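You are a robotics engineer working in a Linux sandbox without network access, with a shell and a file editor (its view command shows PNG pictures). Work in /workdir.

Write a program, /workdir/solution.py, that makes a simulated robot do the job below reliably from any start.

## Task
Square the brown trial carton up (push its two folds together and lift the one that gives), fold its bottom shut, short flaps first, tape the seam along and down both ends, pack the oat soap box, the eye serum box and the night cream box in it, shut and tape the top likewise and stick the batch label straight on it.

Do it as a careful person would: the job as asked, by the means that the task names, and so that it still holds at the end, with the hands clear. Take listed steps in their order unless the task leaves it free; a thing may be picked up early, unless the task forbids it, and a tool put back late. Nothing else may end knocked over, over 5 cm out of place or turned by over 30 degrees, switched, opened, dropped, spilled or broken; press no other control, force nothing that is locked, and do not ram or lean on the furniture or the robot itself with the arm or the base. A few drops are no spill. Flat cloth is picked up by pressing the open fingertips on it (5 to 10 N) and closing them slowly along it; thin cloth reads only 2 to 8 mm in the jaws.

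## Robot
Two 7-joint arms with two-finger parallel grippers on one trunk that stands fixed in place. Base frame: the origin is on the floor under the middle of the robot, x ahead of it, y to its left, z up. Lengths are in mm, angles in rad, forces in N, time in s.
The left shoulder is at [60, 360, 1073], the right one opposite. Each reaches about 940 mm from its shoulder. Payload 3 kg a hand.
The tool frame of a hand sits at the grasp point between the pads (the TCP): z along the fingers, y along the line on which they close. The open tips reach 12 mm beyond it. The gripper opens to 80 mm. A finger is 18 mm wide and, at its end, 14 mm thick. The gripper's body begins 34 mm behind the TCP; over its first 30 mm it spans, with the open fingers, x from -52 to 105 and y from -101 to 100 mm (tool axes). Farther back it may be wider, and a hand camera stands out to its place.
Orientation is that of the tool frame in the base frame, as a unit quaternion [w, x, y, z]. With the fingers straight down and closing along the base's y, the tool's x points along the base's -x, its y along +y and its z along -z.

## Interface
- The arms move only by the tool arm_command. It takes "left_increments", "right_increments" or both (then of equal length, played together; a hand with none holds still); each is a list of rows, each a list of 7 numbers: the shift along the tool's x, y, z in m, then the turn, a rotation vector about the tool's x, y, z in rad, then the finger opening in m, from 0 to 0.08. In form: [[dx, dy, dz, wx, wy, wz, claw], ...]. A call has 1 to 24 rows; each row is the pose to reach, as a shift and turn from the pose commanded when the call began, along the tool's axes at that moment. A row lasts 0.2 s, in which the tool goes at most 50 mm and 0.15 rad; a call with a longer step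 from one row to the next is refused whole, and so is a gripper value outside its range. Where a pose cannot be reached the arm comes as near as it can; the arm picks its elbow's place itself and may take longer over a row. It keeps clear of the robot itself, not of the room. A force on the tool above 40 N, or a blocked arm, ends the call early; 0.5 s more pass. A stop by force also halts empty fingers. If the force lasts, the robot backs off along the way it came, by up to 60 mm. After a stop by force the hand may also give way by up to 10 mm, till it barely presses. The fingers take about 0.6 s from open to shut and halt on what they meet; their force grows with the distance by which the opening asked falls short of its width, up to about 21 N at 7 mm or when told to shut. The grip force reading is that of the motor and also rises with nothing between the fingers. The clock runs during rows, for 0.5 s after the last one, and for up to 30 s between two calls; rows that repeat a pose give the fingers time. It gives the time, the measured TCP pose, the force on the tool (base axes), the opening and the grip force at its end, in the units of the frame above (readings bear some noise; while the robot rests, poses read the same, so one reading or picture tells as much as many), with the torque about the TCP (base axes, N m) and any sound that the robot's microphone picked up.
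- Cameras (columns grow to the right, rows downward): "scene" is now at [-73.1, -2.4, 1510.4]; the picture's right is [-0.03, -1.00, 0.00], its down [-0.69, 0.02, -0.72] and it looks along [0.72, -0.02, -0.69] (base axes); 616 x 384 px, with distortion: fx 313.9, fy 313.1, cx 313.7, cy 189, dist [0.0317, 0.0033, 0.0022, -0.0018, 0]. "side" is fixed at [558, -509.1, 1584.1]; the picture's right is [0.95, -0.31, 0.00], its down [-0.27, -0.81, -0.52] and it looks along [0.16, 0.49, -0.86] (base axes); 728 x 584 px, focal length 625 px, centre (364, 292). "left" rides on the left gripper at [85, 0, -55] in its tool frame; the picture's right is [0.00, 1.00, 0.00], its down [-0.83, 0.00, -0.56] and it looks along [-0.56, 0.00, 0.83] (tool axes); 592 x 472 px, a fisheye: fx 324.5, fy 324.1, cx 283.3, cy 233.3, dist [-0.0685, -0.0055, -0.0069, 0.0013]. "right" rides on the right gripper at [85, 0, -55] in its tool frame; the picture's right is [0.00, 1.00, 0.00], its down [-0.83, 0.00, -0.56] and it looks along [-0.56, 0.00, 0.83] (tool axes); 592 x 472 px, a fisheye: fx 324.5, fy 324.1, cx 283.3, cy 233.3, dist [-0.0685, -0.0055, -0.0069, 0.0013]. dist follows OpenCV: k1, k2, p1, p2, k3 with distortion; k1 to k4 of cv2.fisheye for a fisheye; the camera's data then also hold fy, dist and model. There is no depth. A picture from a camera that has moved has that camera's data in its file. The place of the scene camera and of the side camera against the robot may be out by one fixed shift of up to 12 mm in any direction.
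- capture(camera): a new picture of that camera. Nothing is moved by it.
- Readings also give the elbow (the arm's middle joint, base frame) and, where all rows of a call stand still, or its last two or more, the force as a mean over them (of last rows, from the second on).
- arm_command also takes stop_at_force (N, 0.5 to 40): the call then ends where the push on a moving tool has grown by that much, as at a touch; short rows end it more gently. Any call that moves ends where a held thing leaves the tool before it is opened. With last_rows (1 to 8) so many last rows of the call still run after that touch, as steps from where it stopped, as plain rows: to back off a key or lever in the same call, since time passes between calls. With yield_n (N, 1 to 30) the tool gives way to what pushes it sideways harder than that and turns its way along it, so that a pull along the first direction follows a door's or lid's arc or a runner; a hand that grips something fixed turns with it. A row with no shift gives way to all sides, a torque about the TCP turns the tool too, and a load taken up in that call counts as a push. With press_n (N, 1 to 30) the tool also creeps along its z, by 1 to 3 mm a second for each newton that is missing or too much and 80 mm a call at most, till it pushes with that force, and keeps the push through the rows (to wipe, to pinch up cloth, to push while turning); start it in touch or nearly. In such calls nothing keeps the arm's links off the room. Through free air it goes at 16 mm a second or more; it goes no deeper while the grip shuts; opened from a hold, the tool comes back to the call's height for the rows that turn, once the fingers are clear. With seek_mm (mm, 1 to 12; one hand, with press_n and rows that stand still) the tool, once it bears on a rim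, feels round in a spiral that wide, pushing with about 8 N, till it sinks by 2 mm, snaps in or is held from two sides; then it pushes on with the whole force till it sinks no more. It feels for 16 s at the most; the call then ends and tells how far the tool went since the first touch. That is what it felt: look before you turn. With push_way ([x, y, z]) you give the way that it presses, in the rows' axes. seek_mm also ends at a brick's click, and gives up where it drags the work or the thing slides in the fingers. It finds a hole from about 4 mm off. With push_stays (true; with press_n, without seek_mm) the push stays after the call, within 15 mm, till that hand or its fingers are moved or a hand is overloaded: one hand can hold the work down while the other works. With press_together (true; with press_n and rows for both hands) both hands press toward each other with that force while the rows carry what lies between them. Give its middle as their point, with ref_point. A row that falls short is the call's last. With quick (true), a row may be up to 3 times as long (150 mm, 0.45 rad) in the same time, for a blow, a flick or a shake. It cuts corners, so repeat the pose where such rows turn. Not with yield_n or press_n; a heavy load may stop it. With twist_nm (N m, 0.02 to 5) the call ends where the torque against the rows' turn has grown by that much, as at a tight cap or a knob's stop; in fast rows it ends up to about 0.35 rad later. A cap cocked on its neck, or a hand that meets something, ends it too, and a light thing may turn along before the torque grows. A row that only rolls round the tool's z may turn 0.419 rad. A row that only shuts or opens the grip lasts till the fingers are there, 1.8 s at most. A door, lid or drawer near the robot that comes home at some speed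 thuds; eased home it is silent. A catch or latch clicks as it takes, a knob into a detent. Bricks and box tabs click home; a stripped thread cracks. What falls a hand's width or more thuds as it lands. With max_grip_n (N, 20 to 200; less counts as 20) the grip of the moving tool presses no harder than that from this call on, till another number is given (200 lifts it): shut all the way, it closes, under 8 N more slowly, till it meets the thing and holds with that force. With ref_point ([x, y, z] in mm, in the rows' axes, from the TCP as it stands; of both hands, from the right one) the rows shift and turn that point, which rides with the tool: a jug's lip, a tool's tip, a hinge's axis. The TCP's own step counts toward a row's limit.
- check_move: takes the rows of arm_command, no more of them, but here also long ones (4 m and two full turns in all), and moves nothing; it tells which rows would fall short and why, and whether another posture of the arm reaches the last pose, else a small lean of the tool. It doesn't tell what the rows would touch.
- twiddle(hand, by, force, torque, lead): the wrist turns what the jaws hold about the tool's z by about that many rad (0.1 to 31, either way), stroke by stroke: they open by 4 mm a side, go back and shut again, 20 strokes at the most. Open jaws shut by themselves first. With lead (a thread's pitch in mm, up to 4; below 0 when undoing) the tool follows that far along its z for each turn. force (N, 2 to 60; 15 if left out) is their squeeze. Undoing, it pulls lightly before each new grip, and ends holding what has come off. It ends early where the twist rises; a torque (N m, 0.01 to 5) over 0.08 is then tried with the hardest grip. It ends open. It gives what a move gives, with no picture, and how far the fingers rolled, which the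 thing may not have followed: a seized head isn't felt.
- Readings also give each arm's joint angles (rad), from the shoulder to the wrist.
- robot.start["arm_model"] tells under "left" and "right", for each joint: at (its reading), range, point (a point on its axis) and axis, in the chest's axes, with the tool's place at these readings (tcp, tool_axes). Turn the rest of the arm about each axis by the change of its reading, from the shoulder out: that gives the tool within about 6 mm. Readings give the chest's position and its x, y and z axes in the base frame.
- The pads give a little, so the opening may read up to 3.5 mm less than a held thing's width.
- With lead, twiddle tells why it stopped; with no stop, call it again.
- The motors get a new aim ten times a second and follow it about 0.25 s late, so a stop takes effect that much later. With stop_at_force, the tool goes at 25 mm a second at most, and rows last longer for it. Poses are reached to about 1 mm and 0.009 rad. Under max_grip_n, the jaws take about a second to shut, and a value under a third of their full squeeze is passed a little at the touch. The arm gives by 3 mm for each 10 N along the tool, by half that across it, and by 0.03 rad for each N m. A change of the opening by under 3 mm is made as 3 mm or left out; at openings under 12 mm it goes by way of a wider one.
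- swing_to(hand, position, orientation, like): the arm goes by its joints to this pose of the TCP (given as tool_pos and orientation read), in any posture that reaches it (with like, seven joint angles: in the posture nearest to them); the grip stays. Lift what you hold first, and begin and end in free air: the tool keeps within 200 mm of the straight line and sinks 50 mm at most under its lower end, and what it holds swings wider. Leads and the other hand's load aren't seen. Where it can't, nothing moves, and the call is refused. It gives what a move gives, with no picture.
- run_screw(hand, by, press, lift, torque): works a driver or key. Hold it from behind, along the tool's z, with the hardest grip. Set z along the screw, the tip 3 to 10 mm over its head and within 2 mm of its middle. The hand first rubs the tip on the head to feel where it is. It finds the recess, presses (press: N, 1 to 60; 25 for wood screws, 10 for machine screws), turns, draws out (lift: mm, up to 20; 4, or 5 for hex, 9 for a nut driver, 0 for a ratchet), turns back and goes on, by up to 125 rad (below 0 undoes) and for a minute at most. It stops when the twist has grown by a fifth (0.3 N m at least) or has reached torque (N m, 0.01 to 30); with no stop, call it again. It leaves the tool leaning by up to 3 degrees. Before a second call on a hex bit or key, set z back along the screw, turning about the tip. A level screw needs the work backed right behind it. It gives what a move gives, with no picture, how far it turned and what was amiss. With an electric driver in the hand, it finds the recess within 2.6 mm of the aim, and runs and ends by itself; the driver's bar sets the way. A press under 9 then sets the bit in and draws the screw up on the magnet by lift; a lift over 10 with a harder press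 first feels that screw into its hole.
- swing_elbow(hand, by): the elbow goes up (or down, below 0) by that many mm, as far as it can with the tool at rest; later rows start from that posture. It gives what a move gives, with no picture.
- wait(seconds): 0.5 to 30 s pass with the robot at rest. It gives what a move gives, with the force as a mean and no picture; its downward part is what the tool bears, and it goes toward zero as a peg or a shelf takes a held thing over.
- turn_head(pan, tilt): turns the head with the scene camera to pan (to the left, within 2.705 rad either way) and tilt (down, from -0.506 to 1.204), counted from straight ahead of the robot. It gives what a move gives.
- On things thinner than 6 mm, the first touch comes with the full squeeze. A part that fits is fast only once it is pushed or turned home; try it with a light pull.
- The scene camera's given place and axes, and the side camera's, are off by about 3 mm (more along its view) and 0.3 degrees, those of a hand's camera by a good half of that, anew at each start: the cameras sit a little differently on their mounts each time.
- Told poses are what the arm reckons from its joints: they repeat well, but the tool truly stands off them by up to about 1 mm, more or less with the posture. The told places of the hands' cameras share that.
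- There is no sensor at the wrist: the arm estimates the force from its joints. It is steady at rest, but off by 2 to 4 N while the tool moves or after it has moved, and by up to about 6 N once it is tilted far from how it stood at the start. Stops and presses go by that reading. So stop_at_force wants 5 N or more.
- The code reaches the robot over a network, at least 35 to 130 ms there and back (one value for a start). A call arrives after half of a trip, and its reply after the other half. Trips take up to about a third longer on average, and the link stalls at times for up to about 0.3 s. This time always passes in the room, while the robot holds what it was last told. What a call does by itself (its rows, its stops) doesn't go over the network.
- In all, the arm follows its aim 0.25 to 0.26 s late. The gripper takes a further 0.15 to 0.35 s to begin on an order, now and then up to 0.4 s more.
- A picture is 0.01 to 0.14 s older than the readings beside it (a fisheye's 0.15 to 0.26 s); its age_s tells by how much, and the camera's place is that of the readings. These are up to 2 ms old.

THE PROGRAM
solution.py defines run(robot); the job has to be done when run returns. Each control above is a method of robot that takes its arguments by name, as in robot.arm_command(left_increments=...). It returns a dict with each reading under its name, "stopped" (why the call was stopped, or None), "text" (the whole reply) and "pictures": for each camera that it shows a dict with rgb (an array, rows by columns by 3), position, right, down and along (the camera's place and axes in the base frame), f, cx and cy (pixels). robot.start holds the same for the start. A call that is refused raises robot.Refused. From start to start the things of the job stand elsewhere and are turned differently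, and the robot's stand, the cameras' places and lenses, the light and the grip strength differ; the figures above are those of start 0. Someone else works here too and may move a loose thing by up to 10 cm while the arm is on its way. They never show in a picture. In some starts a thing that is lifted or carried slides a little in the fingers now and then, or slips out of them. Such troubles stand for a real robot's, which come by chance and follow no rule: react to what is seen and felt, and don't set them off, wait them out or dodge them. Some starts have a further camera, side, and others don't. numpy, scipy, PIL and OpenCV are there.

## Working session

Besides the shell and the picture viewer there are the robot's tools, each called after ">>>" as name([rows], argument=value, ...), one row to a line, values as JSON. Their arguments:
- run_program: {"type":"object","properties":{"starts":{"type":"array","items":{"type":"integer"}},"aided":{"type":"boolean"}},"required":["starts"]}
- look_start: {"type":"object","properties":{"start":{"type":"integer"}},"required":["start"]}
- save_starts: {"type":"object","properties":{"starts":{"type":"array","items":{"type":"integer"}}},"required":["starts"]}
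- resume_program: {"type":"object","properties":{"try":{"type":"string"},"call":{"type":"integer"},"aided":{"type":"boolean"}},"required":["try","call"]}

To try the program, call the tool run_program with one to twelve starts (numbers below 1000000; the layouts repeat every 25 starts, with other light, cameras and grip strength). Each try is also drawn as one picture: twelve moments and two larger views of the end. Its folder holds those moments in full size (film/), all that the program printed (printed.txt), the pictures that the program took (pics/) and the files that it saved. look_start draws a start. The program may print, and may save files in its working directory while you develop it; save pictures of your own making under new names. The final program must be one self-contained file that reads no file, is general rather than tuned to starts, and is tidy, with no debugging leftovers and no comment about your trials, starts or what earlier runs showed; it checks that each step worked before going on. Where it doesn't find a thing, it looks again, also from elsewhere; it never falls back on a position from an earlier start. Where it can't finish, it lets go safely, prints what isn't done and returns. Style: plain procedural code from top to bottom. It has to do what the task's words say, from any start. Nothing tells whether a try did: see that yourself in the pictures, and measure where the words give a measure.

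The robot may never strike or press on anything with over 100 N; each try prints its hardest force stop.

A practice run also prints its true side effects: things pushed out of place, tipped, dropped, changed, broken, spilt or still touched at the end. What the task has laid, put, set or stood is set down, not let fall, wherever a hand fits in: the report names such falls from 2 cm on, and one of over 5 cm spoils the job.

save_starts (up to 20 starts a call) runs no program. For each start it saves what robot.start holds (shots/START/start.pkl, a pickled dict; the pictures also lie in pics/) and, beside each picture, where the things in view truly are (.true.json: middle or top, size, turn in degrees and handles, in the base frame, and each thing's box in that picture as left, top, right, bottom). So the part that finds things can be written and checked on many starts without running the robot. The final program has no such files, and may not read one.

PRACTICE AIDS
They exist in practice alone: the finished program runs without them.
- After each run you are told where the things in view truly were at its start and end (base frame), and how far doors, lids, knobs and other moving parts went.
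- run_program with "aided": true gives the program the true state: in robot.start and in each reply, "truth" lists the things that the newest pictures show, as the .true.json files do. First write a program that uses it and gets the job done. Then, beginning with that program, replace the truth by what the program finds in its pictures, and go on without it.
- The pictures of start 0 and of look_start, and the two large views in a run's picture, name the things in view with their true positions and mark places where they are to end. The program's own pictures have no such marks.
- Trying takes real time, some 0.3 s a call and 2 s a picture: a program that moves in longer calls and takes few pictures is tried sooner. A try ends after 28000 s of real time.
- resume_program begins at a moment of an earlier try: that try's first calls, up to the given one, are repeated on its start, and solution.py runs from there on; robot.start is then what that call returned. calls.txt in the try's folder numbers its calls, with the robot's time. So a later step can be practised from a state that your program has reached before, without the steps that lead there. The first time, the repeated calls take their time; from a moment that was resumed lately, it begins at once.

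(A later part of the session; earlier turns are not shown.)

```bash
cd /workdir/src; wc -l *.py; cat a_motion.py
```

```text
  293 a_motion.py
   52 arms.py
  328 b_vision.py
  155 c_boxes.py
  407 d_erect.py
  283 e_tape.py
    9 ed.py
   59 f_pack.py
  113 g_label.py
   15 lint.py
   21 mk.py
   33 off.py
   98 overlay.py
   86 z_run.py
 1952 total
"""Erects, tapes, packs, shuts and labels a carton with two arms.

Lengths are in mm and angles in degrees, in the base frame. A pose is (position, rotation matrix).
A step that cannot be finished raises RuntimeError; run() then lets go and says what is left.
"""
import itertools
import re

import cv2
import numpy as np
from scipy.spatial.transform import Rotation

HANDS = ("left", "right")
X, Y, UP = np.eye(3)
TABLE = 730.0
TIP = 12.6                        # from the TCP to the ends of the fingers
LENGTH, WIDTH = 223.0, 153.0      # the carton, from the middle of a wall to that of the opposite one
WALL, FLAP, CARD = 101.0, 75.0, 3.0
END = (LENGTH + CARD) / 2         # from its middle to the outside of an end wall
FLAT = 372.0                      # the flat carton, from fold to fold
FEEDER_TOP = TABLE + 75
ROLLER = np.array([-191.5, -32.5, -15.4])      # the tape gun's roller, from the hand that holds it, in the gun's axes
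COCKED = 7.5                      # that hand's lean on the handle, whose end so rests against it under the gun's weight
SAG = 1.5                         # how far the gun's weight turns that hand when the gun is level
LEG = 44.0                        # how far the roller runs down each end wall
LABEL_OUT = 33.0                  # from the seam to the middle of the label
BOXES = {"oat soap box": ("orange", (80.0, 52.0, 30.0)),
         "eye serum box": ("teal", (100.0, 34.0, 34.0)),
         "night cream box": ("purple", (52.0, 52.0, 40.0))}
# How a box is packed: its side of the seam, how far from the seam its middle and the TCP go, the tilt of the hand
# and the height at which its foot is let go.
STOWED = {"oat soap box": (1, 32.0, 24.0, -30.0, TABLE + 4),
          "night cream box": (-1, 45.0, 28.0, -27.0, TABLE + 9),
          "eye serum box": (1, 20.0, 20.0, -30.0, TABLE + 43)}
PARKED = {"oat soap box": 65.0, "night cream box": 160.0, "eye serum box": 266.0}      # from the table's front edge
SLANT = 39.0                           # the azimuth of the seam while the flaps are folded and taped
BOTTOM_UP, UPRIGHT = 907.5, 834.0      # the height of the long flaps' hinges as the carton stands
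OPEN, SPREAD, FOLDED, SHUT = (0, 0), (-41, 0), (44, 90), (90, 90)      # how far the long and short flaps are bent in
ELBOW_OUT = [-1.9, 0.83, 1.97, 2.27, -0.77, 1.36, 0.45]      # joint angles of an arm at rest
ELBOW_UP = [-0.15, -0.24, 0.0, 2.32, 0.0, 1.07, -0.15]

S = {}                            # the robot, its last reply, the poses and openings last asked, what is known


# ---------------------------------------------------------------- geometry

def vec(*numbers):
    return np.array(numbers, float)


def unit(v):
    return np.asarray(v, float) / np.linalg.norm(v)


def sin(degrees):
    return np.sin(np.radians(degrees))


def cos(degrees):
    return np.cos(np.radians(degrees))


def wrap(degrees, period=360.0):
    return (degrees + period / 2) % period - period / 2


def heading(degrees):
    return vec(cos(degrees), sin(degrees), 0)


def azimuth(v):
    return np.degrees(np.arctan2(v[1], v[0]))


def level(p, z):
    return vec(p[0], p[1], z)


def turned(axis, degrees):
    return Rotation.from_rotvec(unit(axis) * np.radians(degrees)).as_matrix()


def axes(z, x):
    """Tool orientation with the fingers along z and the camera on the side of x."""
    z = unit(z)
    x = unit(x - z * np.dot(x, z))
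    return np.column_stack([x, np.cross(z, x), z])


def facing(way, tilt=0.0):
    """Fingers down and the camera toward the azimuth way; the wrist leans that way by tilt."""
    return axes(-UP * cos(tilt) - heading(way) * sin(tilt), heading(way))


def by_tip(p, r):
    """The pose that has the ends of the fingers at p."""
    return p - TIP * r[:, 2], r


def shoulder(hand):
    return S["chest"] + vec(60, 360 if hand == "left" else -360, 0)


def in_reach(hand, pose):
    back = shoulder(hand) - (pose[0] - 207 * pose[1][:, 2])
    along = back @ pose[1][:, 2]
    return np.hypot(along, np.sqrt(back @ back - along ** 2) - 88) < 703


def roll_of(hand, pose):
    """How far the wrist is rolled from the middle of its range."""
    lean = Rotation.align_vectors([-UP], [pose[1][:, 2]])[0].as_matrix()
    middle = azimuth(pose[0] - shoulder(hand)) + (135 if hand == "left" else 225)
    return wrap(azimuth(lean @ pose[1][:, 0]) - middle), middle, Rotation.from_matrix(lean.T).as_rotvec()


def can_take(hand, pose):
    return in_reach(hand, pose) and abs(roll_of(hand, pose)[0]) < 155


def drawn_back(pose, by):
    return pose[0] - by * pose[1][:, 2], pose[1]


def drawn_in(hand, pose):
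    """The pose itself, or the first one toward the shoulder, at the same height, that the arm reaches."""
    while not in_reach(hand, pose):
        pose = pose[0] + 5 * unit((shoulder(hand) - pose[0]) * [1, 1, 0]), pose[1]
    return pose


def lattice(x0, x1, y0, y1, z0, z1):
    lines = [np.linspace(a, b, 2 + int(abs(b - a) / 14)) for a, b in ((x0, x1), (y0, y1), (z0, z1))]
    return np.stack(np.meshgrid(*lines), -1).reshape(-1, 3)


def hand_points(pose, opening):
    """Points that fill a hand: its body, the block behind it, the camera, the flange and the fingers."""
    parts = [(-20, 20, -101, 101, -105, -34), (-53, -30, -16, 16, -82, -44), (76, 111, -13, 13, -80, -48),
             (-44, 44, -44, 44, -150, -110)]
    for side in (-1, 1):
        parts += [(-9, 9, side * opening / 2, side * (opening / 2 + 14), -8, TIP),
                  (-9, 9, side * opening / 2, side * (opening / 2 + 27), -34, -15)]
    return pose[0] + np.vstack([lattice(*part) for part in parts]) @ pose[1].T


def room(points, blocks):
    """How far points stay from upright blocks, each given as (middle of its foot, azimuth, size)."""
    return min([(np.abs((points - p - UP * size[2] / 2) @ turned(UP, yaw)) - vec(*size) / 2).max(1).min()
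                for p, yaw, size in blocks], default=np.inf)


# ---------------------------------------------------------------- moving

def measured(hand):
    w, x, y, z = S["last"][hand + "_orientation"]
    return vec(*S["last"][hand + "_tool_pos"]), Rotation.from_quat([x, y, z, w]).as_matrix()


def force(hand):
    return vec(*S["last"][hand + "_wrist_force"])


def gap(hand):
    return S["last"][hand + "_finger_gap"]


def need(good, trouble):
    if not good:
        raise RuntimeError(trouble)


def blend(a, b, t):
    turn = Rotation.from_matrix(a[1].T @ b[1]).as_rotvec()
    return a[0] + (b[0] - a[0]) * t, a[1] @ Rotation.from_rotvec(turn * t).as_matrix()


def rows_for(paths, step, turn):
    """Cuts each hand's list of poses into the same number of short steps."""
    dense = {hand: [] for hand in paths}
    at = {hand: S["aim"][hand] for hand in paths}
    for k in range(max(map(len, paths.values()))):
        goal = {hand: path[min(k, len(path) - 1)] for hand, path in paths.items()}
        count = max(max(np.linalg.norm(goal[hand][0] - at[hand][0]) / step,
                        Rotation.from_matrix(at[hand][1].T @ goal[hand][1]).magnitude() / turn) for hand in paths)
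        count = max(1, int(np.ceil(count - 1e-6)))
        for hand in paths:
            dense[hand] += [blend(at[hand], goal[hand], (i + 1) / count) for i in range(count)]
        at = goal
    return dense


def attempt(paths, step=40.0, turn=0.13, claw=None, **options):
    """Moves hands through lists of poses, in step with each other. Returns why they stopped early, or None."""
    if claw is not None:
        S["claw"].update({hand: float(np.clip(claw, 0, 80)) for hand in paths})
    dense = rows_for(paths, step, turn)
    for first in range(0, len(next(iter(dense.values()))), 24):
        part = {hand: [S["aim"][hand]] + poses[first:first + 24] for hand, poses in dense.items()}
        rows = {hand + "_increments": [
            [*map(float, poses[0][1].T @ (p - poses[0][0]) / 1000),
             *map(float, Rotation.from_matrix(poses[0][1].T @ r).as_rotvec()), S["claw"][hand] / 1000]
            for p, r in poses[1:]] for hand, poses in part.items()}
        S["last"] = S["robot"].arm_command(**rows, **options)
        S["sounds"] += re.findall(r"\w+", " ".join(re.findall(r"heard:(.*)", S["last"]["text"])))
        why = S["last"]["stopped"] or ("out of reach" if "out of reach" in S["last"]["text"] else None)
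        for hand, poses in part.items():
            if why and "lies on the row's line" in why:
                row = int(re.search(r"row (\d+)", why).group(1))
                near = poses[max(0, row - 3):row + 1]
                fine = [blend(a, b, t) for a, b in zip(near, near[1:]) for t in np.linspace(0, 1, 41)]
                S["aim"][hand] = min(fine, key=lambda pose: np.linalg.norm(pose[0] - measured(hand)[0]))
            else:
                S["aim"][hand] = measured(hand) if why or "press_n" in options else poses[-1]
        if why:
            for hand in HANDS:
                if hand not in paths and "force" in why:
                    S["aim"][hand] = measured(hand)
            return why
    return None


def follow(paths, **options):
    why = attempt(paths, **options)
    need(why is None, f"a move was stopped ({why})")


def move(hand, p=None, r=None, **options):
    aim = S["aim"][hand]
    follow({hand: [(aim[0] if p is None else p, aim[1] if r is None else r)]}, **options)


def shift(hand, by, **options):
    move(hand, S["aim"][hand][0] + by, **options)


def both(pairs, **options):
    """Moves the two hands through a list of (left pose, right pose)."""
    follow({"left": [pair[0] for pair in pairs], "right": [pair[1] for pair in pairs]}, **options)


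def feel(hand, p, newtons=6.0):
    """Moves slowly toward p. Tells whether the hand met something on the way."""
    why = attempt({hand: [(p, S["aim"][hand][1])]}, step=5, stop_at_force=newtons)
    need(why is None or "force" in why, f"a move was stopped ({why})")
    return why is not None


def pause(seconds):
    S["last"] = S["robot"].wait(seconds=seconds)


def route(hand, pose, height):
    """Poses that lead up to a height, across and down to a pose, rolling the wrist the way that it can go."""
    start = S["aim"][hand]
    ends = [(level(p, max(p[2], height)), r) for p, r in (start, pose)]
    (roll0, middle0, lean0), (roll1, middle1, lean1) = roll_of(hand, ends[0]), roll_of(hand, ends[1])
    way0, way1 = middle0 + roll0, middle1 + roll1
    across = [(ends[0][0] + (ends[1][0] - ends[0][0]) * t,
               Rotation.from_rotvec(lean0 + (lean1 - lean0) * t).as_matrix() @ facing(way0 + (way1 - way0) * t))
              for t in (0.25, 0.5, 0.75)]
    return [*[drawn_in(hand, stop) for stop in (ends[0], *across, ends[1])], pose]


def swing(hand, pose, posture=ELBOW_UP):
    """Takes a hand to a pose by the joints of its arm, which comes to a posture."""
    x, y, z, w = map(float, Rotation.from_matrix(pose[1]).as_quat())
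    S["last"] = S["robot"].swing_to(hand=hand, position=pose[0].tolist(), orientation=[w, x, y, z], like=posture)
    S["aim"][hand] = pose


def travel(hand, pose, height, **options):
    """Follows the route to a pose; where a joint comes to its end on the way, the arm swings over from high up."""
    why = attempt({hand: route(hand, pose, height)}, **options)
    if why == "out of reach":
        start, end = [drawn_in(hand, (level(p, max(p[2], 1080)), r)) for p, r in (S["aim"][hand], pose)]
        attempt({hand: [start]}, **options)
        swing(hand, end)
        why = attempt({hand: [pose]}, **options)
    need(why is None, f"a move was stopped ({why})")


def travel_both(pair, height, **options):
    follow({hand: route(hand, pose, height) for hand, pose in zip(HANDS, pair)}, **options)


def rest(*hands, posture=ELBOW_UP):
    """Takes hands out of the way and brings their arms back to the same posture each time."""
    poses = {hand: (vec(520, 430 if hand == "left" else -430, 1080), facing(180)) for hand in hands}
    why = attempt({hand: route(hand, pose, 1050) for hand, pose in poses.items()})
    need(why in (None, "out of reach"), f"a move was stopped ({why})")
    for hand, pose in poses.items():
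        swing(hand, pose, posture)
```

```bash
cd /workdir/src; cat e_tape.py
```

```text
# ---------------------------------------------------------------- the tape gun

def find_left(what, locate, near):
    """Looks for the gun or the label with the left hand: where it is expected, where the head sees it, elsewhere."""
    for near in [near, "head", *[vec(x, S["edge"] + y, TABLE) for y in (1020, 880) for x in (720, 620)]]:
        if isinstance(near, str):
            rest("left")
            near = (locate(snapshot("scene")) or [None])[0]
        found = None if near is None else locate(look_down("left", near, 980))
        if found:
            return found
    raise RuntimeError(f"the {what} was not found")


def find_label():
    S["label"] = find_left("batch label", locate_label, S.get("label", [None])[0])
    p, yaw = S["label"]
    S["feeder"] = level(p + 14 * heading(yaw), TABLE), yaw, (144, 118, FEEDER_TOP - TABLE)
    return p, yaw


def find_gun():
    S["gun"] = find_left("tape gun", locate_gun, S.get("gun", [None])[0])
    return S["gun"]


def on_handle(gun, z, tilt=COCKED):
    return level(gun[0], z), facing(gun[1] + 180, tilt)


def holds_gun():
    return 17 < gap("left") < 27


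def drag_gun(goal):
    """Nips the top of the gun's handle, with the hand above the feeder, and draws the gun over the table."""
    travel("left", on_handle(S["gun"], TABLE + 130, 0), 930, claw=44)
    feel("left", on_handle(S["gun"], TABLE + 48)[0])
    attempt({"left": [S["aim"]["left"]]}, claw=0)
    show("nip", "left")  #DEV
    if 15 < gap("left") < 38 and not attempt({"left": [on_handle(goal, S["aim"]["left"][0][2], 0)]}, step=6, turn=0.04):
        S["gun"] = goal
    move("left", claw=44)
    shift("left", 50 * UP, step=20)


def gun_room(gun):
    """The room that the gun, and the hand deep on its handle, have to the feeder and the carton."""
    p, r = on_handle(gun, TABLE + TIP, 0)
    points = np.vstack([hand_points(on_handle(gun, p[2]), 40), p + lattice(-203, -30, -45, 80, -30, 10) @ r.T])
    return room(points, [S["feeder"], (*S["carton"], (LENGTH, WIDTH, 230))])


def free_place(gun):
    """The nearest place of the gun in which the hand gets down round its handle."""
    for _, x, y in sorted((np.hypot(x, y), x, y) for x in range(-150, 151, 10) for y in range(-150, 151, 10)):
        place = gun[0] + vec(x, y, 0), gun[1]
        further = place[0] + 15 * unit(place[0] - shoulder("left")), gun[1]
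        if place[0][0] > S["front"] + 60 and in_reach("left", on_handle(further, TABLE + TIP)) and gun_room(place) > 14:
            return place
    raise RuntimeError("there is no room for the hand round the tape gun's handle")


def gun_ready():
    """The way from above the table to where the gun waits, upright and clear of the carton."""
    return [(vec(690, 460, 1050), facing(190)), (vec(690, 340, 1110), axes(-Y, UP + 0.5 * X))]


def lift_gun(gun):
    """Shuts the hand on the handle and lifts the gun a little. Tells whether it holds."""
    for claw in (28, 19, 0):
        attempt({"left": [S["aim"]["left"]]}, claw=claw)
    return holds_gun() and not attempt({"left": [on_handle(gun, TABLE + 40)]}, step=6) and holds_gun()


def take_gun():
    """Takes the gun deep in the left hand, with the palm on its handle."""
    find_label()
    for _ in range(6):
        gun = find_gun()
        S.setdefault("gun home", gun)
        grasp = on_handle(gun, TABLE + TIP + 1.7)
        if gun_room(gun) < 6 or not in_reach("left", grasp):
            drag_gun(free_place(gun))
            continue
        travel("left", on_handle(gun, TABLE + 90), 930, claw=40)
        if not feel("left", grasp[0] + 6 * UP):
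            attempt({"left": [grasp]}, step=1.2)
            show("deep", "left")  #DEV
            if lift_gun(gun):
                S["held"]["left"], S["cocked"] = "gun", COCKED
                gun_in_hand()  #DEV
                follow({"left": [on_handle(gun, 900)]}, step=12)
                if DROP: return  #DEV
                return follow({"left": route("left", gun_ready()[0], 1000) + gun_ready()[1:]}, step=30, turn=0.1)
        move("left", claw=40)
        move("left", *on_handle(gun, TABLE + 100), step=20)
    raise RuntimeError("the tape gun could not be picked up")


def lay_gun_down():
    """Lays the gun down near where it was at first, but with room for the hand."""
    gun = S["gun"] = free_place(S["gun home"])
    high = [drawn_in("left", (level(p, 1200), r)) for p, r in (S["aim"]["left"], gun_ready()[1])]
    follow({"left": [*high, *gun_ready()[::-1], on_handle(gun, 900), on_handle(gun, TABLE + 100)]}, step=30, turn=0.1)
    follow({"left": [on_handle(gun, TABLE + 35)]}, step=12)
    attempt({"left": [on_handle(gun, TABLE + TIP + 2.6)]}, step=2)
    move("left", claw=40)
    S["held"]["left"] = None
    shift("left", 90 * UP, step=20)


def return_gun():
    """Draws the gun back to where it lay at first."""
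    home = S["gun home"]
    for _ in range(4):
        p, yaw = find_gun()
        if np.linalg.norm(p - home[0]) < 20 and abs(wrap(yaw - home[1])) < 8:
            return
        drag_gun((home[0] + 6 * heading(home[1] + 90), home[1]))
    raise RuntimeError("the tape gun is not back in its place")


# ---------------------------------------------------------------- taping

def on_carton(along, across, z):
    """A point given along and across the seam, from the carton's middle."""
    middle, yaw = S["carton"]
    return level(middle + along * heading(yaw) + across * heading(yaw + 90), z)


def rolling(along, z, lean, twist=0.0, askew=0.0):
    """The pose that has the axle of the gun's roller over the seam and the gun leaning ahead by an angle.

    The hand leans by twist more than the gun, which so is pried round in the jaws and pressed against a wall.
    With the gun a little askew to the seam, the wrist can twist further.
    """
    ahead = heading(S["carton"][1] + askew)
    r = axes(np.cross(ahead, UP), ahead * sin(lean) + UP * cos(lean))
    return on_carton(along, 0, z) - r @ ROLLER, r @ turned(UP, -SAG * sin(lean) - twist) @ turned(Y, -S["cocked"])


def astride(z):
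    """The pose that has the open right fingertips on both long flaps, at the near end of the seam."""
    return by_tip(on_carton(-78, 0, z), facing(S["carton"][1] + 180, 8))


def at_the_side(z):
    """The pose that has the right fingertips near the hinge of the right flap, with the hand clear of the gun."""
    return by_tip(on_carton(0, -57, z), facing(S["carton"][1] - 100, 45))


def roll(*stops, step=5):
    """Takes the roller through stops, each as for rolling(), as near as the arm reaches."""
    why = attempt({"left": [rolling(*stop) for stop in stops]}, step=step, turn=0.1)
    roller()  #DEV
    need(why in (None, "out of reach"), f"the tape gun was stopped ({why})")
    need(15 < gap("left") < 36, "the tape gun left the hand")


def roller_held_up():
    """By how much the roller is kept from the height asked, which tells how hard it presses."""
    is_at, asked = [p + r @ ROLLER for p, r in (measured("left"), S["aim"]["left"])]
    return is_at[2] - asked[2]


def leverage():
    """The moment in N m with which the gun tries to turn in the jaws."""
    return vec(*S["last"]["left_moment"]) @ measured("left")[1][:, 2]


def pry(along, z, lean, askew, moment, most):
    """Twists the hand till the roller presses on a wall with that moment, or the jaws or the wrist near their end."""
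    idle = leverage()
    for twist in np.sign(moment) * np.arange(2, most + 1, 2):
        roll((along, z, lean, twist, askew))
        if gap("left") > 28.5 or (leverage() - idle) / moment > 1 or S["last"]["left_joint angles"][6] > 2.02:
            break
    return twist


def roll_to_far_end(top, most):
    """Rolls on over the edge and down the far wall, and raises the handle there till the blade cuts.

    The hand twists by most at the most to press the roller on that wall.
    """
    wall, askew = END + 17, 10
    roll((END - 6, top + 3, 41), step=7)
    roll((END + 34, top + 6, 49), (END + 36, top - 14, 55, 0, askew))
    twist = pry(wall, top - 14, 55, askew, 0.75, most)
    roll((wall, top - LEG, 55, twist, askew), step=4)
    peek()  #DEV
    S["sounds"] = []
    for lean in range(46, 21, -4):
        roll((wall, top - LEG, lean, twist, askew))
        if "snap" in S["sounds"]:
            break
    roll((wall + 14, top - LEG, lean, 0, askew), (END + 36, top - LEG + 10, 35), (END + 36, top + 60, 35), step=12)
    need("snap" in S["sounds"], "the tape was not cut")
    gun_in_hand()  #DEV


def touch_seam(top):
    """Presses the roller on the seam. Returns the height of the carton's top as the gun in the hand feels it.

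    Where the tape does not take, the gun has swung aside in the jaws, and the hand tries other leans.
    """
    for S["cocked"] in COCKED + vec(1.5, 5, -2, -5.5):
        roll((25, top + 22, 45), step=10)
        gun_in_hand()  #DEV
        S["sounds"] = []
        for z in np.arange(top + 12, top - 9, -4):
            roll((25, z, 45), step=4)
            if roller_held_up() > 2.5:
                break
        felt = z + roller_held_up() - 12
        roll((29, felt + 6, 45), step=4)
        if "rip" in S["sounds"]:
            return felt
        roll((25, top + 22, 45), step=10)
    raise RuntimeError("the tape does not take")


def tack_flaps(top):
    """Holds the long flaps down and tapes the far half of the seam, so that they stay shut by themselves.

    Returns the height of the carton's top as the gun feels it.
    """
    travel("right", astride(top + 90), top + 150, claw=70)
    follow({"right": [astride(top + 60), astride(top - 10)]}, step=8)
    show("hold", "right"); peek()  #DEV
    need(measured("right")[0][2] < top + TIP + 6, "the long flaps do not go down")
    p, r = rolling(25, top + 50, 45)
    follow({"left": [(p + 120 * heading(S["carton"][1] + 83) + 60 * UP, r), (p, r)]}, turn=0.1)
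    felt = touch_seam(top)
    roll_to_far_end(felt, 2)
    S["flaps"] = SHUT
    follow({"right": [astride(top + 50)]}, step=15)
    peek("tacked")  #DEV
    return felt


def tape_seam(top, felt):
    """Runs one strip up the near wall, along the seam and down the far wall."""
    travel("right", at_the_side(top + 50), top + 70, claw=0)
    follow({"right": [at_the_side(top - 5)]}, step=8)
    show("side", "right"); peek()  #DEV
    S["sounds"] = []  #DEV
    roll((0, felt + 60, 10), (-END - 28, felt + 50, 10), step=40)
    roll((-END - 24, felt - LEG, 15), step=15)
    twist = pry(-END - 13, felt - LEG, 15, 0, -0.8, 12)
    roll((-END - 13, felt - 3, 15, twist), step=4)
    roll((-END - 12, felt - 3, 15), (-END - 12, felt + 15, 18), (-END + 6, felt + 17, 41))
    roll((-END + 10, felt + 8, 41), (0, felt + 6, 41))
    peek()  #DEV
    roll_to_far_end(felt, 16)
    follow({"right": [at_the_side(top + 50)]}, step=15)


def taped(hinge):
    """Looks at the seam and at both ends. Tells whether tape lies all along them."""
    find_carton(hinge, SHUT)
    yaw = S["carton"][1]
    good = tape_shows(snapshot("right"), on_carton(0, 0, hinge + 1.5), heading(yaw + 90), heading(yaw), END - 10)
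    for hand, side in (("right", -1), ("left", 1)):
        picture = look_from(hand, on_carton(side * 225, side * 100, hinge + 100), yaw + 128 - 90 * side, 14)
        good &= tape_shows(picture, on_carton(side * END, 0, hinge - 24), heading(yaw + 90), UP, 16)
        rest(hand)
    return good


def tape_shut(hinge):
    top = hinge + 1.5
    place_for_work(hinge, S["flaps"])
    take_gun()
    find_carton(hinge, S["flaps"])
    need(stands_at(work_place(), SLANT), "the carton has left its place")
    tape_seam(top, tack_flaps(top))
    lay_gun_down()
    rest(*HANDS)
    need(taped(hinge), "tape is missing on the seam or on an end")
```

```bash
cd /workdir/src; cat b_vision.py
```

```text
# ---------------------------------------------------------------- seeing

def project(picture, points):
    """Pixel places (column, row) of points, and whether they lie in the picture."""
    d = points - picture["position"]
    x, y, z = d @ picture["right"], d @ picture["down"], d @ picture["along"]
    k = picture.get("dist", np.zeros(5))
    if picture.get("model") == "fisheye":
        r = np.maximum(np.hypot(x, y), 1e-9)
        a = np.minimum(np.arctan2(r, z), 1.4)
        scale = a * (1 + k[0] * a**2 + k[1] * a**4 + k[2] * a**6 + k[3] * a**8) / r
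        u, v = x * scale, y * scale
        clear = (a < 0.93) & (v < 0.24)      # inside the lens's circle and above the hand's own fingers
    else:
        x, y = np.clip(x / np.maximum(z, 1e-3), -3, 3), np.clip(y / np.maximum(z, 1e-3), -3, 3)
        r2 = x * x + y * y
        scale = 1 + k[0] * r2 + k[1] * r2**2 + k[4] * r2**3
        u = x * scale + 2 * k[2] * x * y + k[3] * (r2 + 2 * x * x)
        v = y * scale + k[2] * (r2 + 2 * y * y) + 2 * k[3] * x * y
        clear = z > 0
    column, row = picture["f"] * u + picture["cx"], picture.get("fy", picture["f"]) * v + picture["cy"]
    rows, columns = picture["rgb"].shape[:2]
    return column, row, clear & (column >= 1) & (column < columns - 2) & (row >= 1) & (row < rows - 2)


def colours_at(picture, points):
    column, row, seen = project(picture, points)
    return cv2.remap(picture["rgb"], column.astype(np.float32), row.astype(np.float32), cv2.INTER_LINEAR), seen


def snapshot(camera):
    """A new picture, with the colour that the grey table has in it."""
    if camera != "scene":
        pause(0.5)
    picture = dict(S["robot"].capture(camera=camera)["pictures"][camera])
    if camera == "right":
        picture["position"] = picture["position"] - S["aim"]["right"][1] @ S["camera error"]
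    return with_grey(picture)


def with_grey(picture):
    xs, ys = np.meshgrid(np.arange(610, 900, 4.0), np.arange(-550, 850, 4.0))
    rgb, seen = colours_at(picture, np.dstack([xs, ys, np.full_like(xs, TABLE)]))
    rgb = rgb[seen & (rgb.min(2) > 70)].astype(float)
    tint = 1 - rgb.min(1) / rgb.max(1)
    dull = rgb[tint <= np.percentile(tint, 10) + 0.08] if len(rgb) > 200 else np.full((1, 3), 150.0)
    picture["grey"] = np.median(dull, axis=0)
    return picture


def chart(picture, origin, across, along, size, grain):
    """The picture redrawn on a plane round origin: columns run across, rows along, grain mm to a cell."""
    us, vs = [np.arange(-half, half + grain / 2, grain) for half in size]
    points = origin + us[None, :, None] * across + vs[:, None, None] * along
    rgb, seen = colours_at(picture, points)
    rgb = (cv2.GaussianBlur(rgb.astype(np.float32), (0, 0), 0.8) + 4) / (picture["grey"] + 4)
    return {"eye": vec(*picture["position"]), "points": points, "seen": seen, "grain": grain, "across": across,
            "along": along, "light": rgb.mean(2), "red": np.log(rgb[..., 0] / rgb[..., 1]),
            "yellow": np.log(rgb[..., 1] / rgb[..., 2])}


def from_above(picture, middle, size, grain, z=TABLE):
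    """A chart of the level plane z, round the place where middle shows against that plane."""
    eye = vec(*picture["position"])
    return chart(picture, eye + (middle - eye) * (z - eye[2]) / (middle[2] - eye[2]), X, Y, size, grain)


def tinted(view, colour):
    red, yellow, lit = view["red"], view["yellow"], view["seen"] & (view["light"] > 0.16)
    return lit & {"brown": (red * 0.5 + yellow * 0.87 > 0.22) & (yellow > 0.15) & (red > 0.05),
                  "orange": (red > 0.2) & (red - 0.5 * yellow > 0.1) & (yellow > 0.08),
                  "teal": (red < -0.2) & (yellow > 0.3 * red),
                  "purple": (yellow < -0.17) & (red > 0.06),
                  "blue": (yellow < -0.12) & (red < -0.07) & (yellow < 0.45 * red),
                  "pale": (np.hypot(red, yellow) > 0.09) & (view["light"] > 1.05),
                  "grey": np.hypot(red, yellow) < 0.15,
                  "white": (np.hypot(red, yellow) < 0.2) & (view["light"] > 1.2)}[colour]


def patches(view, mask, join=0.0, least=100.0):
    """The parts of a mask, largest first; those less than join apart count as one."""
    mask = cv2.morphologyEx(mask.astype(np.uint8), cv2.MORPH_OPEN, np.ones((2, 2), np.uint8))
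    size = 2 * int(join / view["grain"] / 2) + 1
    count, labels = cv2.connectedComponents(
        cv2.dilate(mask, cv2.getStructuringElement(cv2.MORPH_ELLIPSE, (size, size))))
    areas = np.bincount(labels[mask > 0], minlength=count) * view["grain"] ** 2
    return [(labels == k) & (mask > 0) for k in np.argsort(-areas) if k and areas[k] >= least]


def filled(mask):
    """The convex outline of a mask, filled."""
    hull = cv2.convexHull(cv2.findNonZero(mask.astype(np.uint8)))
    return cv2.fillConvexPoly(np.zeros(mask.shape, np.uint8), hull, 1) > 0


def raised(view, point, z):
    """Where the line of sight through a point of a chart passes the height z."""
    return view["eye"] + (point - view["eye"]) * (z - view["eye"][2]) / (point[2] - view["eye"][2])


def shadow(view, parts):
    """The cells of a chart that convex parts, each given by its corners, would hide."""
    eye, corner = view["eye"], view["points"][0, 0]
    normal = np.cross(view["across"], view["along"])
    image = np.zeros(view["seen"].shape, np.uint8)
    for part in parts:
        d = part - eye
        d = eye - corner + d * ((corner - eye) @ normal / (d @ normal))[:, None]
        cells = np.clip(np.column_stack([d @ view["across"], d @ view["along"]]) / view["grain"], -9000, 9000)
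        cv2.fillConvexPoly(image, cv2.convexHull(np.round(cells * 16).astype(np.int32)), 255, cv2.LINE_AA, 4)
    return cv2.erode(image, np.ones((3, 3), np.uint8)) / np.float32(510) + image / np.float32(510)


def fit(view, mask, trusted, shape, guess, blurs=(12, 5, 2)):
    """The numbers for which shape(*numbers) best covers a mask, and the share of the two that then agrees."""
    numbers, target = vec(*guess), mask.astype(np.float32)
    for blur in blurs:
        def misfit(values):
            return cv2.GaussianBlur((shadow(view, shape(*values)) - target) * trusted, (0, 0),
                                    blur / view["grain"])[::2, ::2].ravel()
        for _ in range(8):
            now = misfit(numbers)
            slopes = np.column_stack([(misfit(numbers + d) - now) / 0.7 for d in 0.7 * np.eye(len(numbers))])
            change = -np.linalg.solve(slopes.T @ slopes + 1e-3 * np.eye(len(numbers)), slopes.T @ now)
            numbers += change / max(1.0, np.abs(change).max() / (2 * blur))
            if np.abs(change).max() < 0.04 * blur:
                break
    drawn = shadow(view, shape(*numbers)) > 0.5
    return numbers, (drawn & mask & trusted).sum() / max(1, ((drawn | mask) & trusted).sum())


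def block(x, y, yaw, size, bottom=TABLE):
    """The corners of an upright block."""
    return np.array([vec(x, y, bottom + c * size[2]) + heading(yaw) * a * size[0] + heading(yaw + 90) * b * size[1]
                     for a in (-0.5, 0.5) for b in (-0.5, 0.5) for c in (0, 1)])


def over_table(view, margin=8.0):
    points = view["points"]
    return view["seen"] & (points[..., 0] > S["front"] + margin) & (points[..., 1] > S["edge"] + margin)


def look_down(hand, p, height, way=180.0):
    """A picture of the hand's camera from above p, or from as near to there as the arm reaches."""
    travel(hand, drawn_in(hand, (level(p, height), facing(way))), height)
    return snapshot(hand)


def overview(picture):
    return chart(picture, vec(760, 150, TABLE), X, Y, (300, 800), 3.0)


def table_edges(picture):
    """The x of the table's front edge and the y of its right edge."""
    view = overview(picture)
    bare = tinted(view, "grey") & (view["light"] > 0.6)
    xs, ys = view["points"][0, :, 0], view["points"][:, 0, 1]
    rise = np.cumsum(bare[(ys > -330) & (ys < 620)].mean(0)[::-1] - 0.22)[::-1]
    front = xs[np.argmax(rise)]
    rise = np.cumsum(bare[ys < 0][:, (xs > front + 20) & (xs < front + 300)].mean(1)[::-1] - 0.4)[::-1]
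    return front, ys[np.argmax(rise)]


def spot_box(picture, name):
    """Roughly where a box lies, from a picture of the whole table; None if it does not show."""
    colour, size = BOXES[name]
    view = overview(picture)
    mask = tinted(view, colour) & over_table(view, -10) & (view["points"][..., 0] < 990)
    found = [raised(view, view["points"][part].mean(0), TABLE + 0.8 * size[2]) for part in patches(view, mask, 30, 400)]
    found = [p for p in found if p[1] < S["edge"] + 750]
    return found[0] if found else None


def locate_box(picture, name, near):
    """A box as (middle of its foot, azimuth of its length, size as it lies); None if it does not show in full."""
    colour, (length, width, height) = BOXES[name]
    view = from_above(picture, level(near, TABLE + height), (200, 200), 1.25)
    found = patches(view, tinted(view, colour) & over_table(view, -30), 36, 300)
    if not found:
        return None
    parts = cv2.connectedComponents((found[0] | tinted(view, "pale")).astype(np.uint8))[1]
    mask = filled(np.isin(parts, parts[found[0]]))
    middle = raised(view, view["points"][mask].mean(0), TABLE + height / 2)
    (_, _), (a, b), slant = cv2.minAreaRect(cv2.findNonZero(mask.astype(np.uint8)))
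    tries = []
    for size, doubt in (((length, width, height), 0.0), ((length, height, width), 0.03)):
        for more in (0, 45, 90, 135) if length == width else (90 * (a < b),):
            (x, y, yaw), share = fit(view, mask, view["seen"], lambda x, y, yaw: [block(x, y, yaw, size)],
                                     (*middle[:2], slant + more), (5, 2))
            if view["seen"][shadow(view, [block(x, y, yaw, size)]) > 0.5].mean() > 0.9:
                tries.append((share - doubt, (vec(x, y, TABLE), yaw, size)))
        if tries and max(share for share, _ in tries) > 0.9:
            break
    share, box = max(tries, key=lambda result: result[0], default=(0, None))
    return box if share > 0.8 else None


def carton_mask(view, near, within):
    """The brown patch that is the carton, with its holes and slits closed."""
    around = np.linalg.norm(view["points"][..., :2] - near[:2], axis=2) < within
    brown = (tinted(view, "brown") & over_table(view) & around).astype(np.uint8)
    size = 2 * int(4 / view["grain"]) + 1
    brown = cv2.morphologyEx(brown, cv2.MORPH_CLOSE, np.ones((size, size), np.uint8))
    found = patches(view, brown, 0, 8000)
    if not found:
        return None
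    outline = cv2.findContours(found[0].astype(np.uint8), cv2.RETR_EXTERNAL, cv2.CHAIN_APPROX_SIMPLE)[0]
    return cv2.drawContours(np.zeros(brown.shape, np.uint8), outline, -1, 1, -1) > 0


def locate_flat(picture):
    """The middle of the flat carton and the azimuth from its right fold to its left; None if it does not show."""
    view = overview(picture)
    mask = carton_mask(view, vec(720, S["edge"] + 550), 520)
    if mask is None:
        return None
    middle = view["points"][mask].mean(0)
    slant = wrap(cv2.minAreaRect(cv2.findNonZero(mask.astype(np.uint8)))[2], 90) + 90
    view = chart(picture, middle, X, Y, (230, 260), 2.0)
    mask = carton_mask(view, middle, 260)
    if mask is None:
        return None
    size = (FLAT, WALL + 2 * FLAP - 1, 8)
    (x, y, yaw), share = fit(view, mask, over_table(view), lambda x, y, yaw: [block(x, y, yaw, size)],
                             (*middle[:2], slant))
    return (vec(x, y, TABLE), yaw) if share > 0.9 else None


def look_from(hand, eye, way=0.0, tilt=-21.0):
    """A picture taken with the hand's camera at eye; by default it looks straight down."""
    r = facing(way, tilt)
    pose = drawn_in(hand, (eye - r @ vec(85, 0, -55), r))
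    travel(hand, pose, max(pose[0][2] - 60, S["clear"]))
    return snapshot(hand)


def fit_carton(picture, corners, guess):
    """Fits the outline of corners(x, y, ...) to that of the carton against the bare table, as fit() does."""
    view = chart(picture, vec(720, guess[1], TABLE), X, Y, (180, 380), 1.6)
    trusted = over_table(view, 14) & (view["points"][..., 0] < 872) & (view["points"][..., 1] > S["edge"] + 115)
    found = patches(view, tinted(view, "brown") & trusted, 8, 8000)
    if not found:
        return guess, 0.0
    mask = filled(found[0])
    middle = raised(view, view["points"][mask].mean(0), corners(*guess)[:, 2].max() - 20)
    start = guess[:2] if np.linalg.norm(middle[:2] - guess[:2]) < 45 else middle[:2]
    numbers, share = fit(view, mask, trusted, lambda *values: [corners(*values)], (*start, *guess[2:]), (24, 10, 4, 2))
    print("    fit", numbers, round(share, 3))  #DEV
    return numbers, share


def lying_tube(x, y, yaw, angle):
    """The corners of the open carton on its side, its end walls at an angle to the table."""
    lean = (WIDTH * cos(angle) / 2) * heading(yaw)
    bottom = block(x, y, yaw, (LENGTH + CARD - 1, WALL + 2 * FLAP - 4, 0))
    return np.vstack([bottom + lean, bottom - lean + UP * (WIDTH * sin(angle) + CARD)])


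def lying_carton(x, y, yaw):
    """The corners of the carton on its side, with its bottom shut and its open top toward the robot."""
    return block(*(vec(x, y, 0) + (FLAP - CARD) / 2 * heading(yaw + 90))[:2], yaw,
                 (LENGTH + CARD, WALL + FLAP + 1, WIDTH + CARD))


def standing_carton(x, y, yaw, hinge, long, short):
    """The corners of the carton on one end, with the long and short flaps at its other end bent in by these angles."""
    return np.vstack([block(x, y, yaw, (LENGTH + CARD, WIDTH + CARD, hinge - TABLE)),
                      block(x, y, yaw, (LENGTH - 1, WIDTH + CARD - 2 * FLAP * sin(long), 0), hinge + FLAP * cos(long)),
                      block(x, y, yaw, (LENGTH + CARD - 2 * FLAP * sin(short), WIDTH - 5, 0), hinge - 4 + FLAP * cos(short))])


def tape_shows(picture, middle, across, along, reach):
    """Whether a band on both sides of a line is redder than the card beside it, up to reach from the middle."""
    view = chart(picture, middle, across, along, (56, reach), 2.0)
    beside = np.median(np.hstack([view["red"][:, :9], view["red"][:, -9:]]), axis=1)
    bands = np.minimum(view["red"][:, 21:24].mean(1), view["red"][:, 33:36].mean(1))
    print(f"    tape seen {view['seen'].mean():.2f} min {(bands - beside).min():.2f} med {np.median(bands - beside):.2f}")  #DEV
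    return np.mean(bands - beside > 0.05) > 0.92


def blue_parts(x, y, yaw):
    """The corners of the tape gun's handle and hub; (x, y) is where the hand takes the handle."""
    hub = vec(x, y, TABLE + 55) + 88 * heading(yaw) + 25.5 * heading(yaw + 90)
    return [block(*(vec(x, y, 0) - 37 * heading(yaw))[:2], yaw, (127, 21, 30), TABLE + 16),
            np.array([hub + 36 * heading(way) for way in range(0, 360, 20)])]


def locate_gun(picture):
    """Where the tape gun's handle is to be taken, and its azimuth toward the roll; None if it does not show."""
    view = chart(picture, vec(750, S["edge"] + 900, TABLE + 50), X, Y, (260, 380), 1.25)
    mask = tinted(view, "blue")
    parts = [filled(part) for part in patches(view, mask, 4, 1500)[:4]]
    for hub, handle in itertools.permutations(parts, 2):
        p, q = view["points"][hub].mean(0), view["points"][handle].mean(0)
        stretch = [max(size) / min(size) for size in (cv2.minAreaRect(cv2.findNonZero(part.astype(np.uint8)))[1]
                                                      for part in (hub, handle))]
        if stretch[0] < 1.6 < stretch[1] and 100 < np.linalg.norm(p - q) < 160:
            yaw = azimuth(p - q) - 11.5
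            (x, y, yaw), share = fit(view, hub | handle, view["seen"], blue_parts,
                                     (*(q + 37 * heading(yaw))[:2], yaw), (5, 2))
            print("    gun", vec(x, y, yaw), round(share, 2), true("blue tape gun"))  #DEV
            if share > 0.6:
                return vec(x, y, TABLE), yaw
    return None


def label_in(view, way):
    """The middle of the label in a level chart and the azimuth of its blue end, which is roughly way; or None."""
    for part in patches(view, tinted(view, "white"), 0, 2000)[:4]:
        outline = cv2.findContours(part.astype(np.uint8), cv2.RETR_EXTERNAL, cv2.CHAIN_APPROX_SIMPLE)[0]
        solid = cv2.drawContours(np.zeros(part.shape, np.uint8), outline, -1, 1, -1)
        mask = cv2.morphologyEx(solid, cv2.MORPH_OPEN, cv2.getStructuringElement(cv2.MORPH_ELLIPSE, (13, 13))) > 0
        if mask.any():
            _, (a, b), slant = cv2.minAreaRect(cv2.findNonZero(mask.astype(np.uint8)))
            *middle, z = view["points"][filled(mask)].mean(0)
            (x, y, yaw), share = fit(view, filled(mask), view["seen"], lambda x, y, yaw: [block(x, y, yaw, (100, 76, 0), z)],
                                     (*middle, way + wrap(slant + 90 * (a < b) - way, 180)), (4, 2))
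            print("    white", vec(x, y, yaw), round(share, 2), true("batch label"))  #DEV
            if share > 0.85:
                return vec(x, y, z) + 7 * heading(yaw), yaw
    return None


def locate_label(picture):
    """The middle of the label on its feeder and the azimuth from its free end inward; None if it does not show."""
    return label_in(chart(picture, vec(700, S["edge"] + 870, FEEDER_TOP), X, Y, (220, 220), 1.0), 0.0)
```

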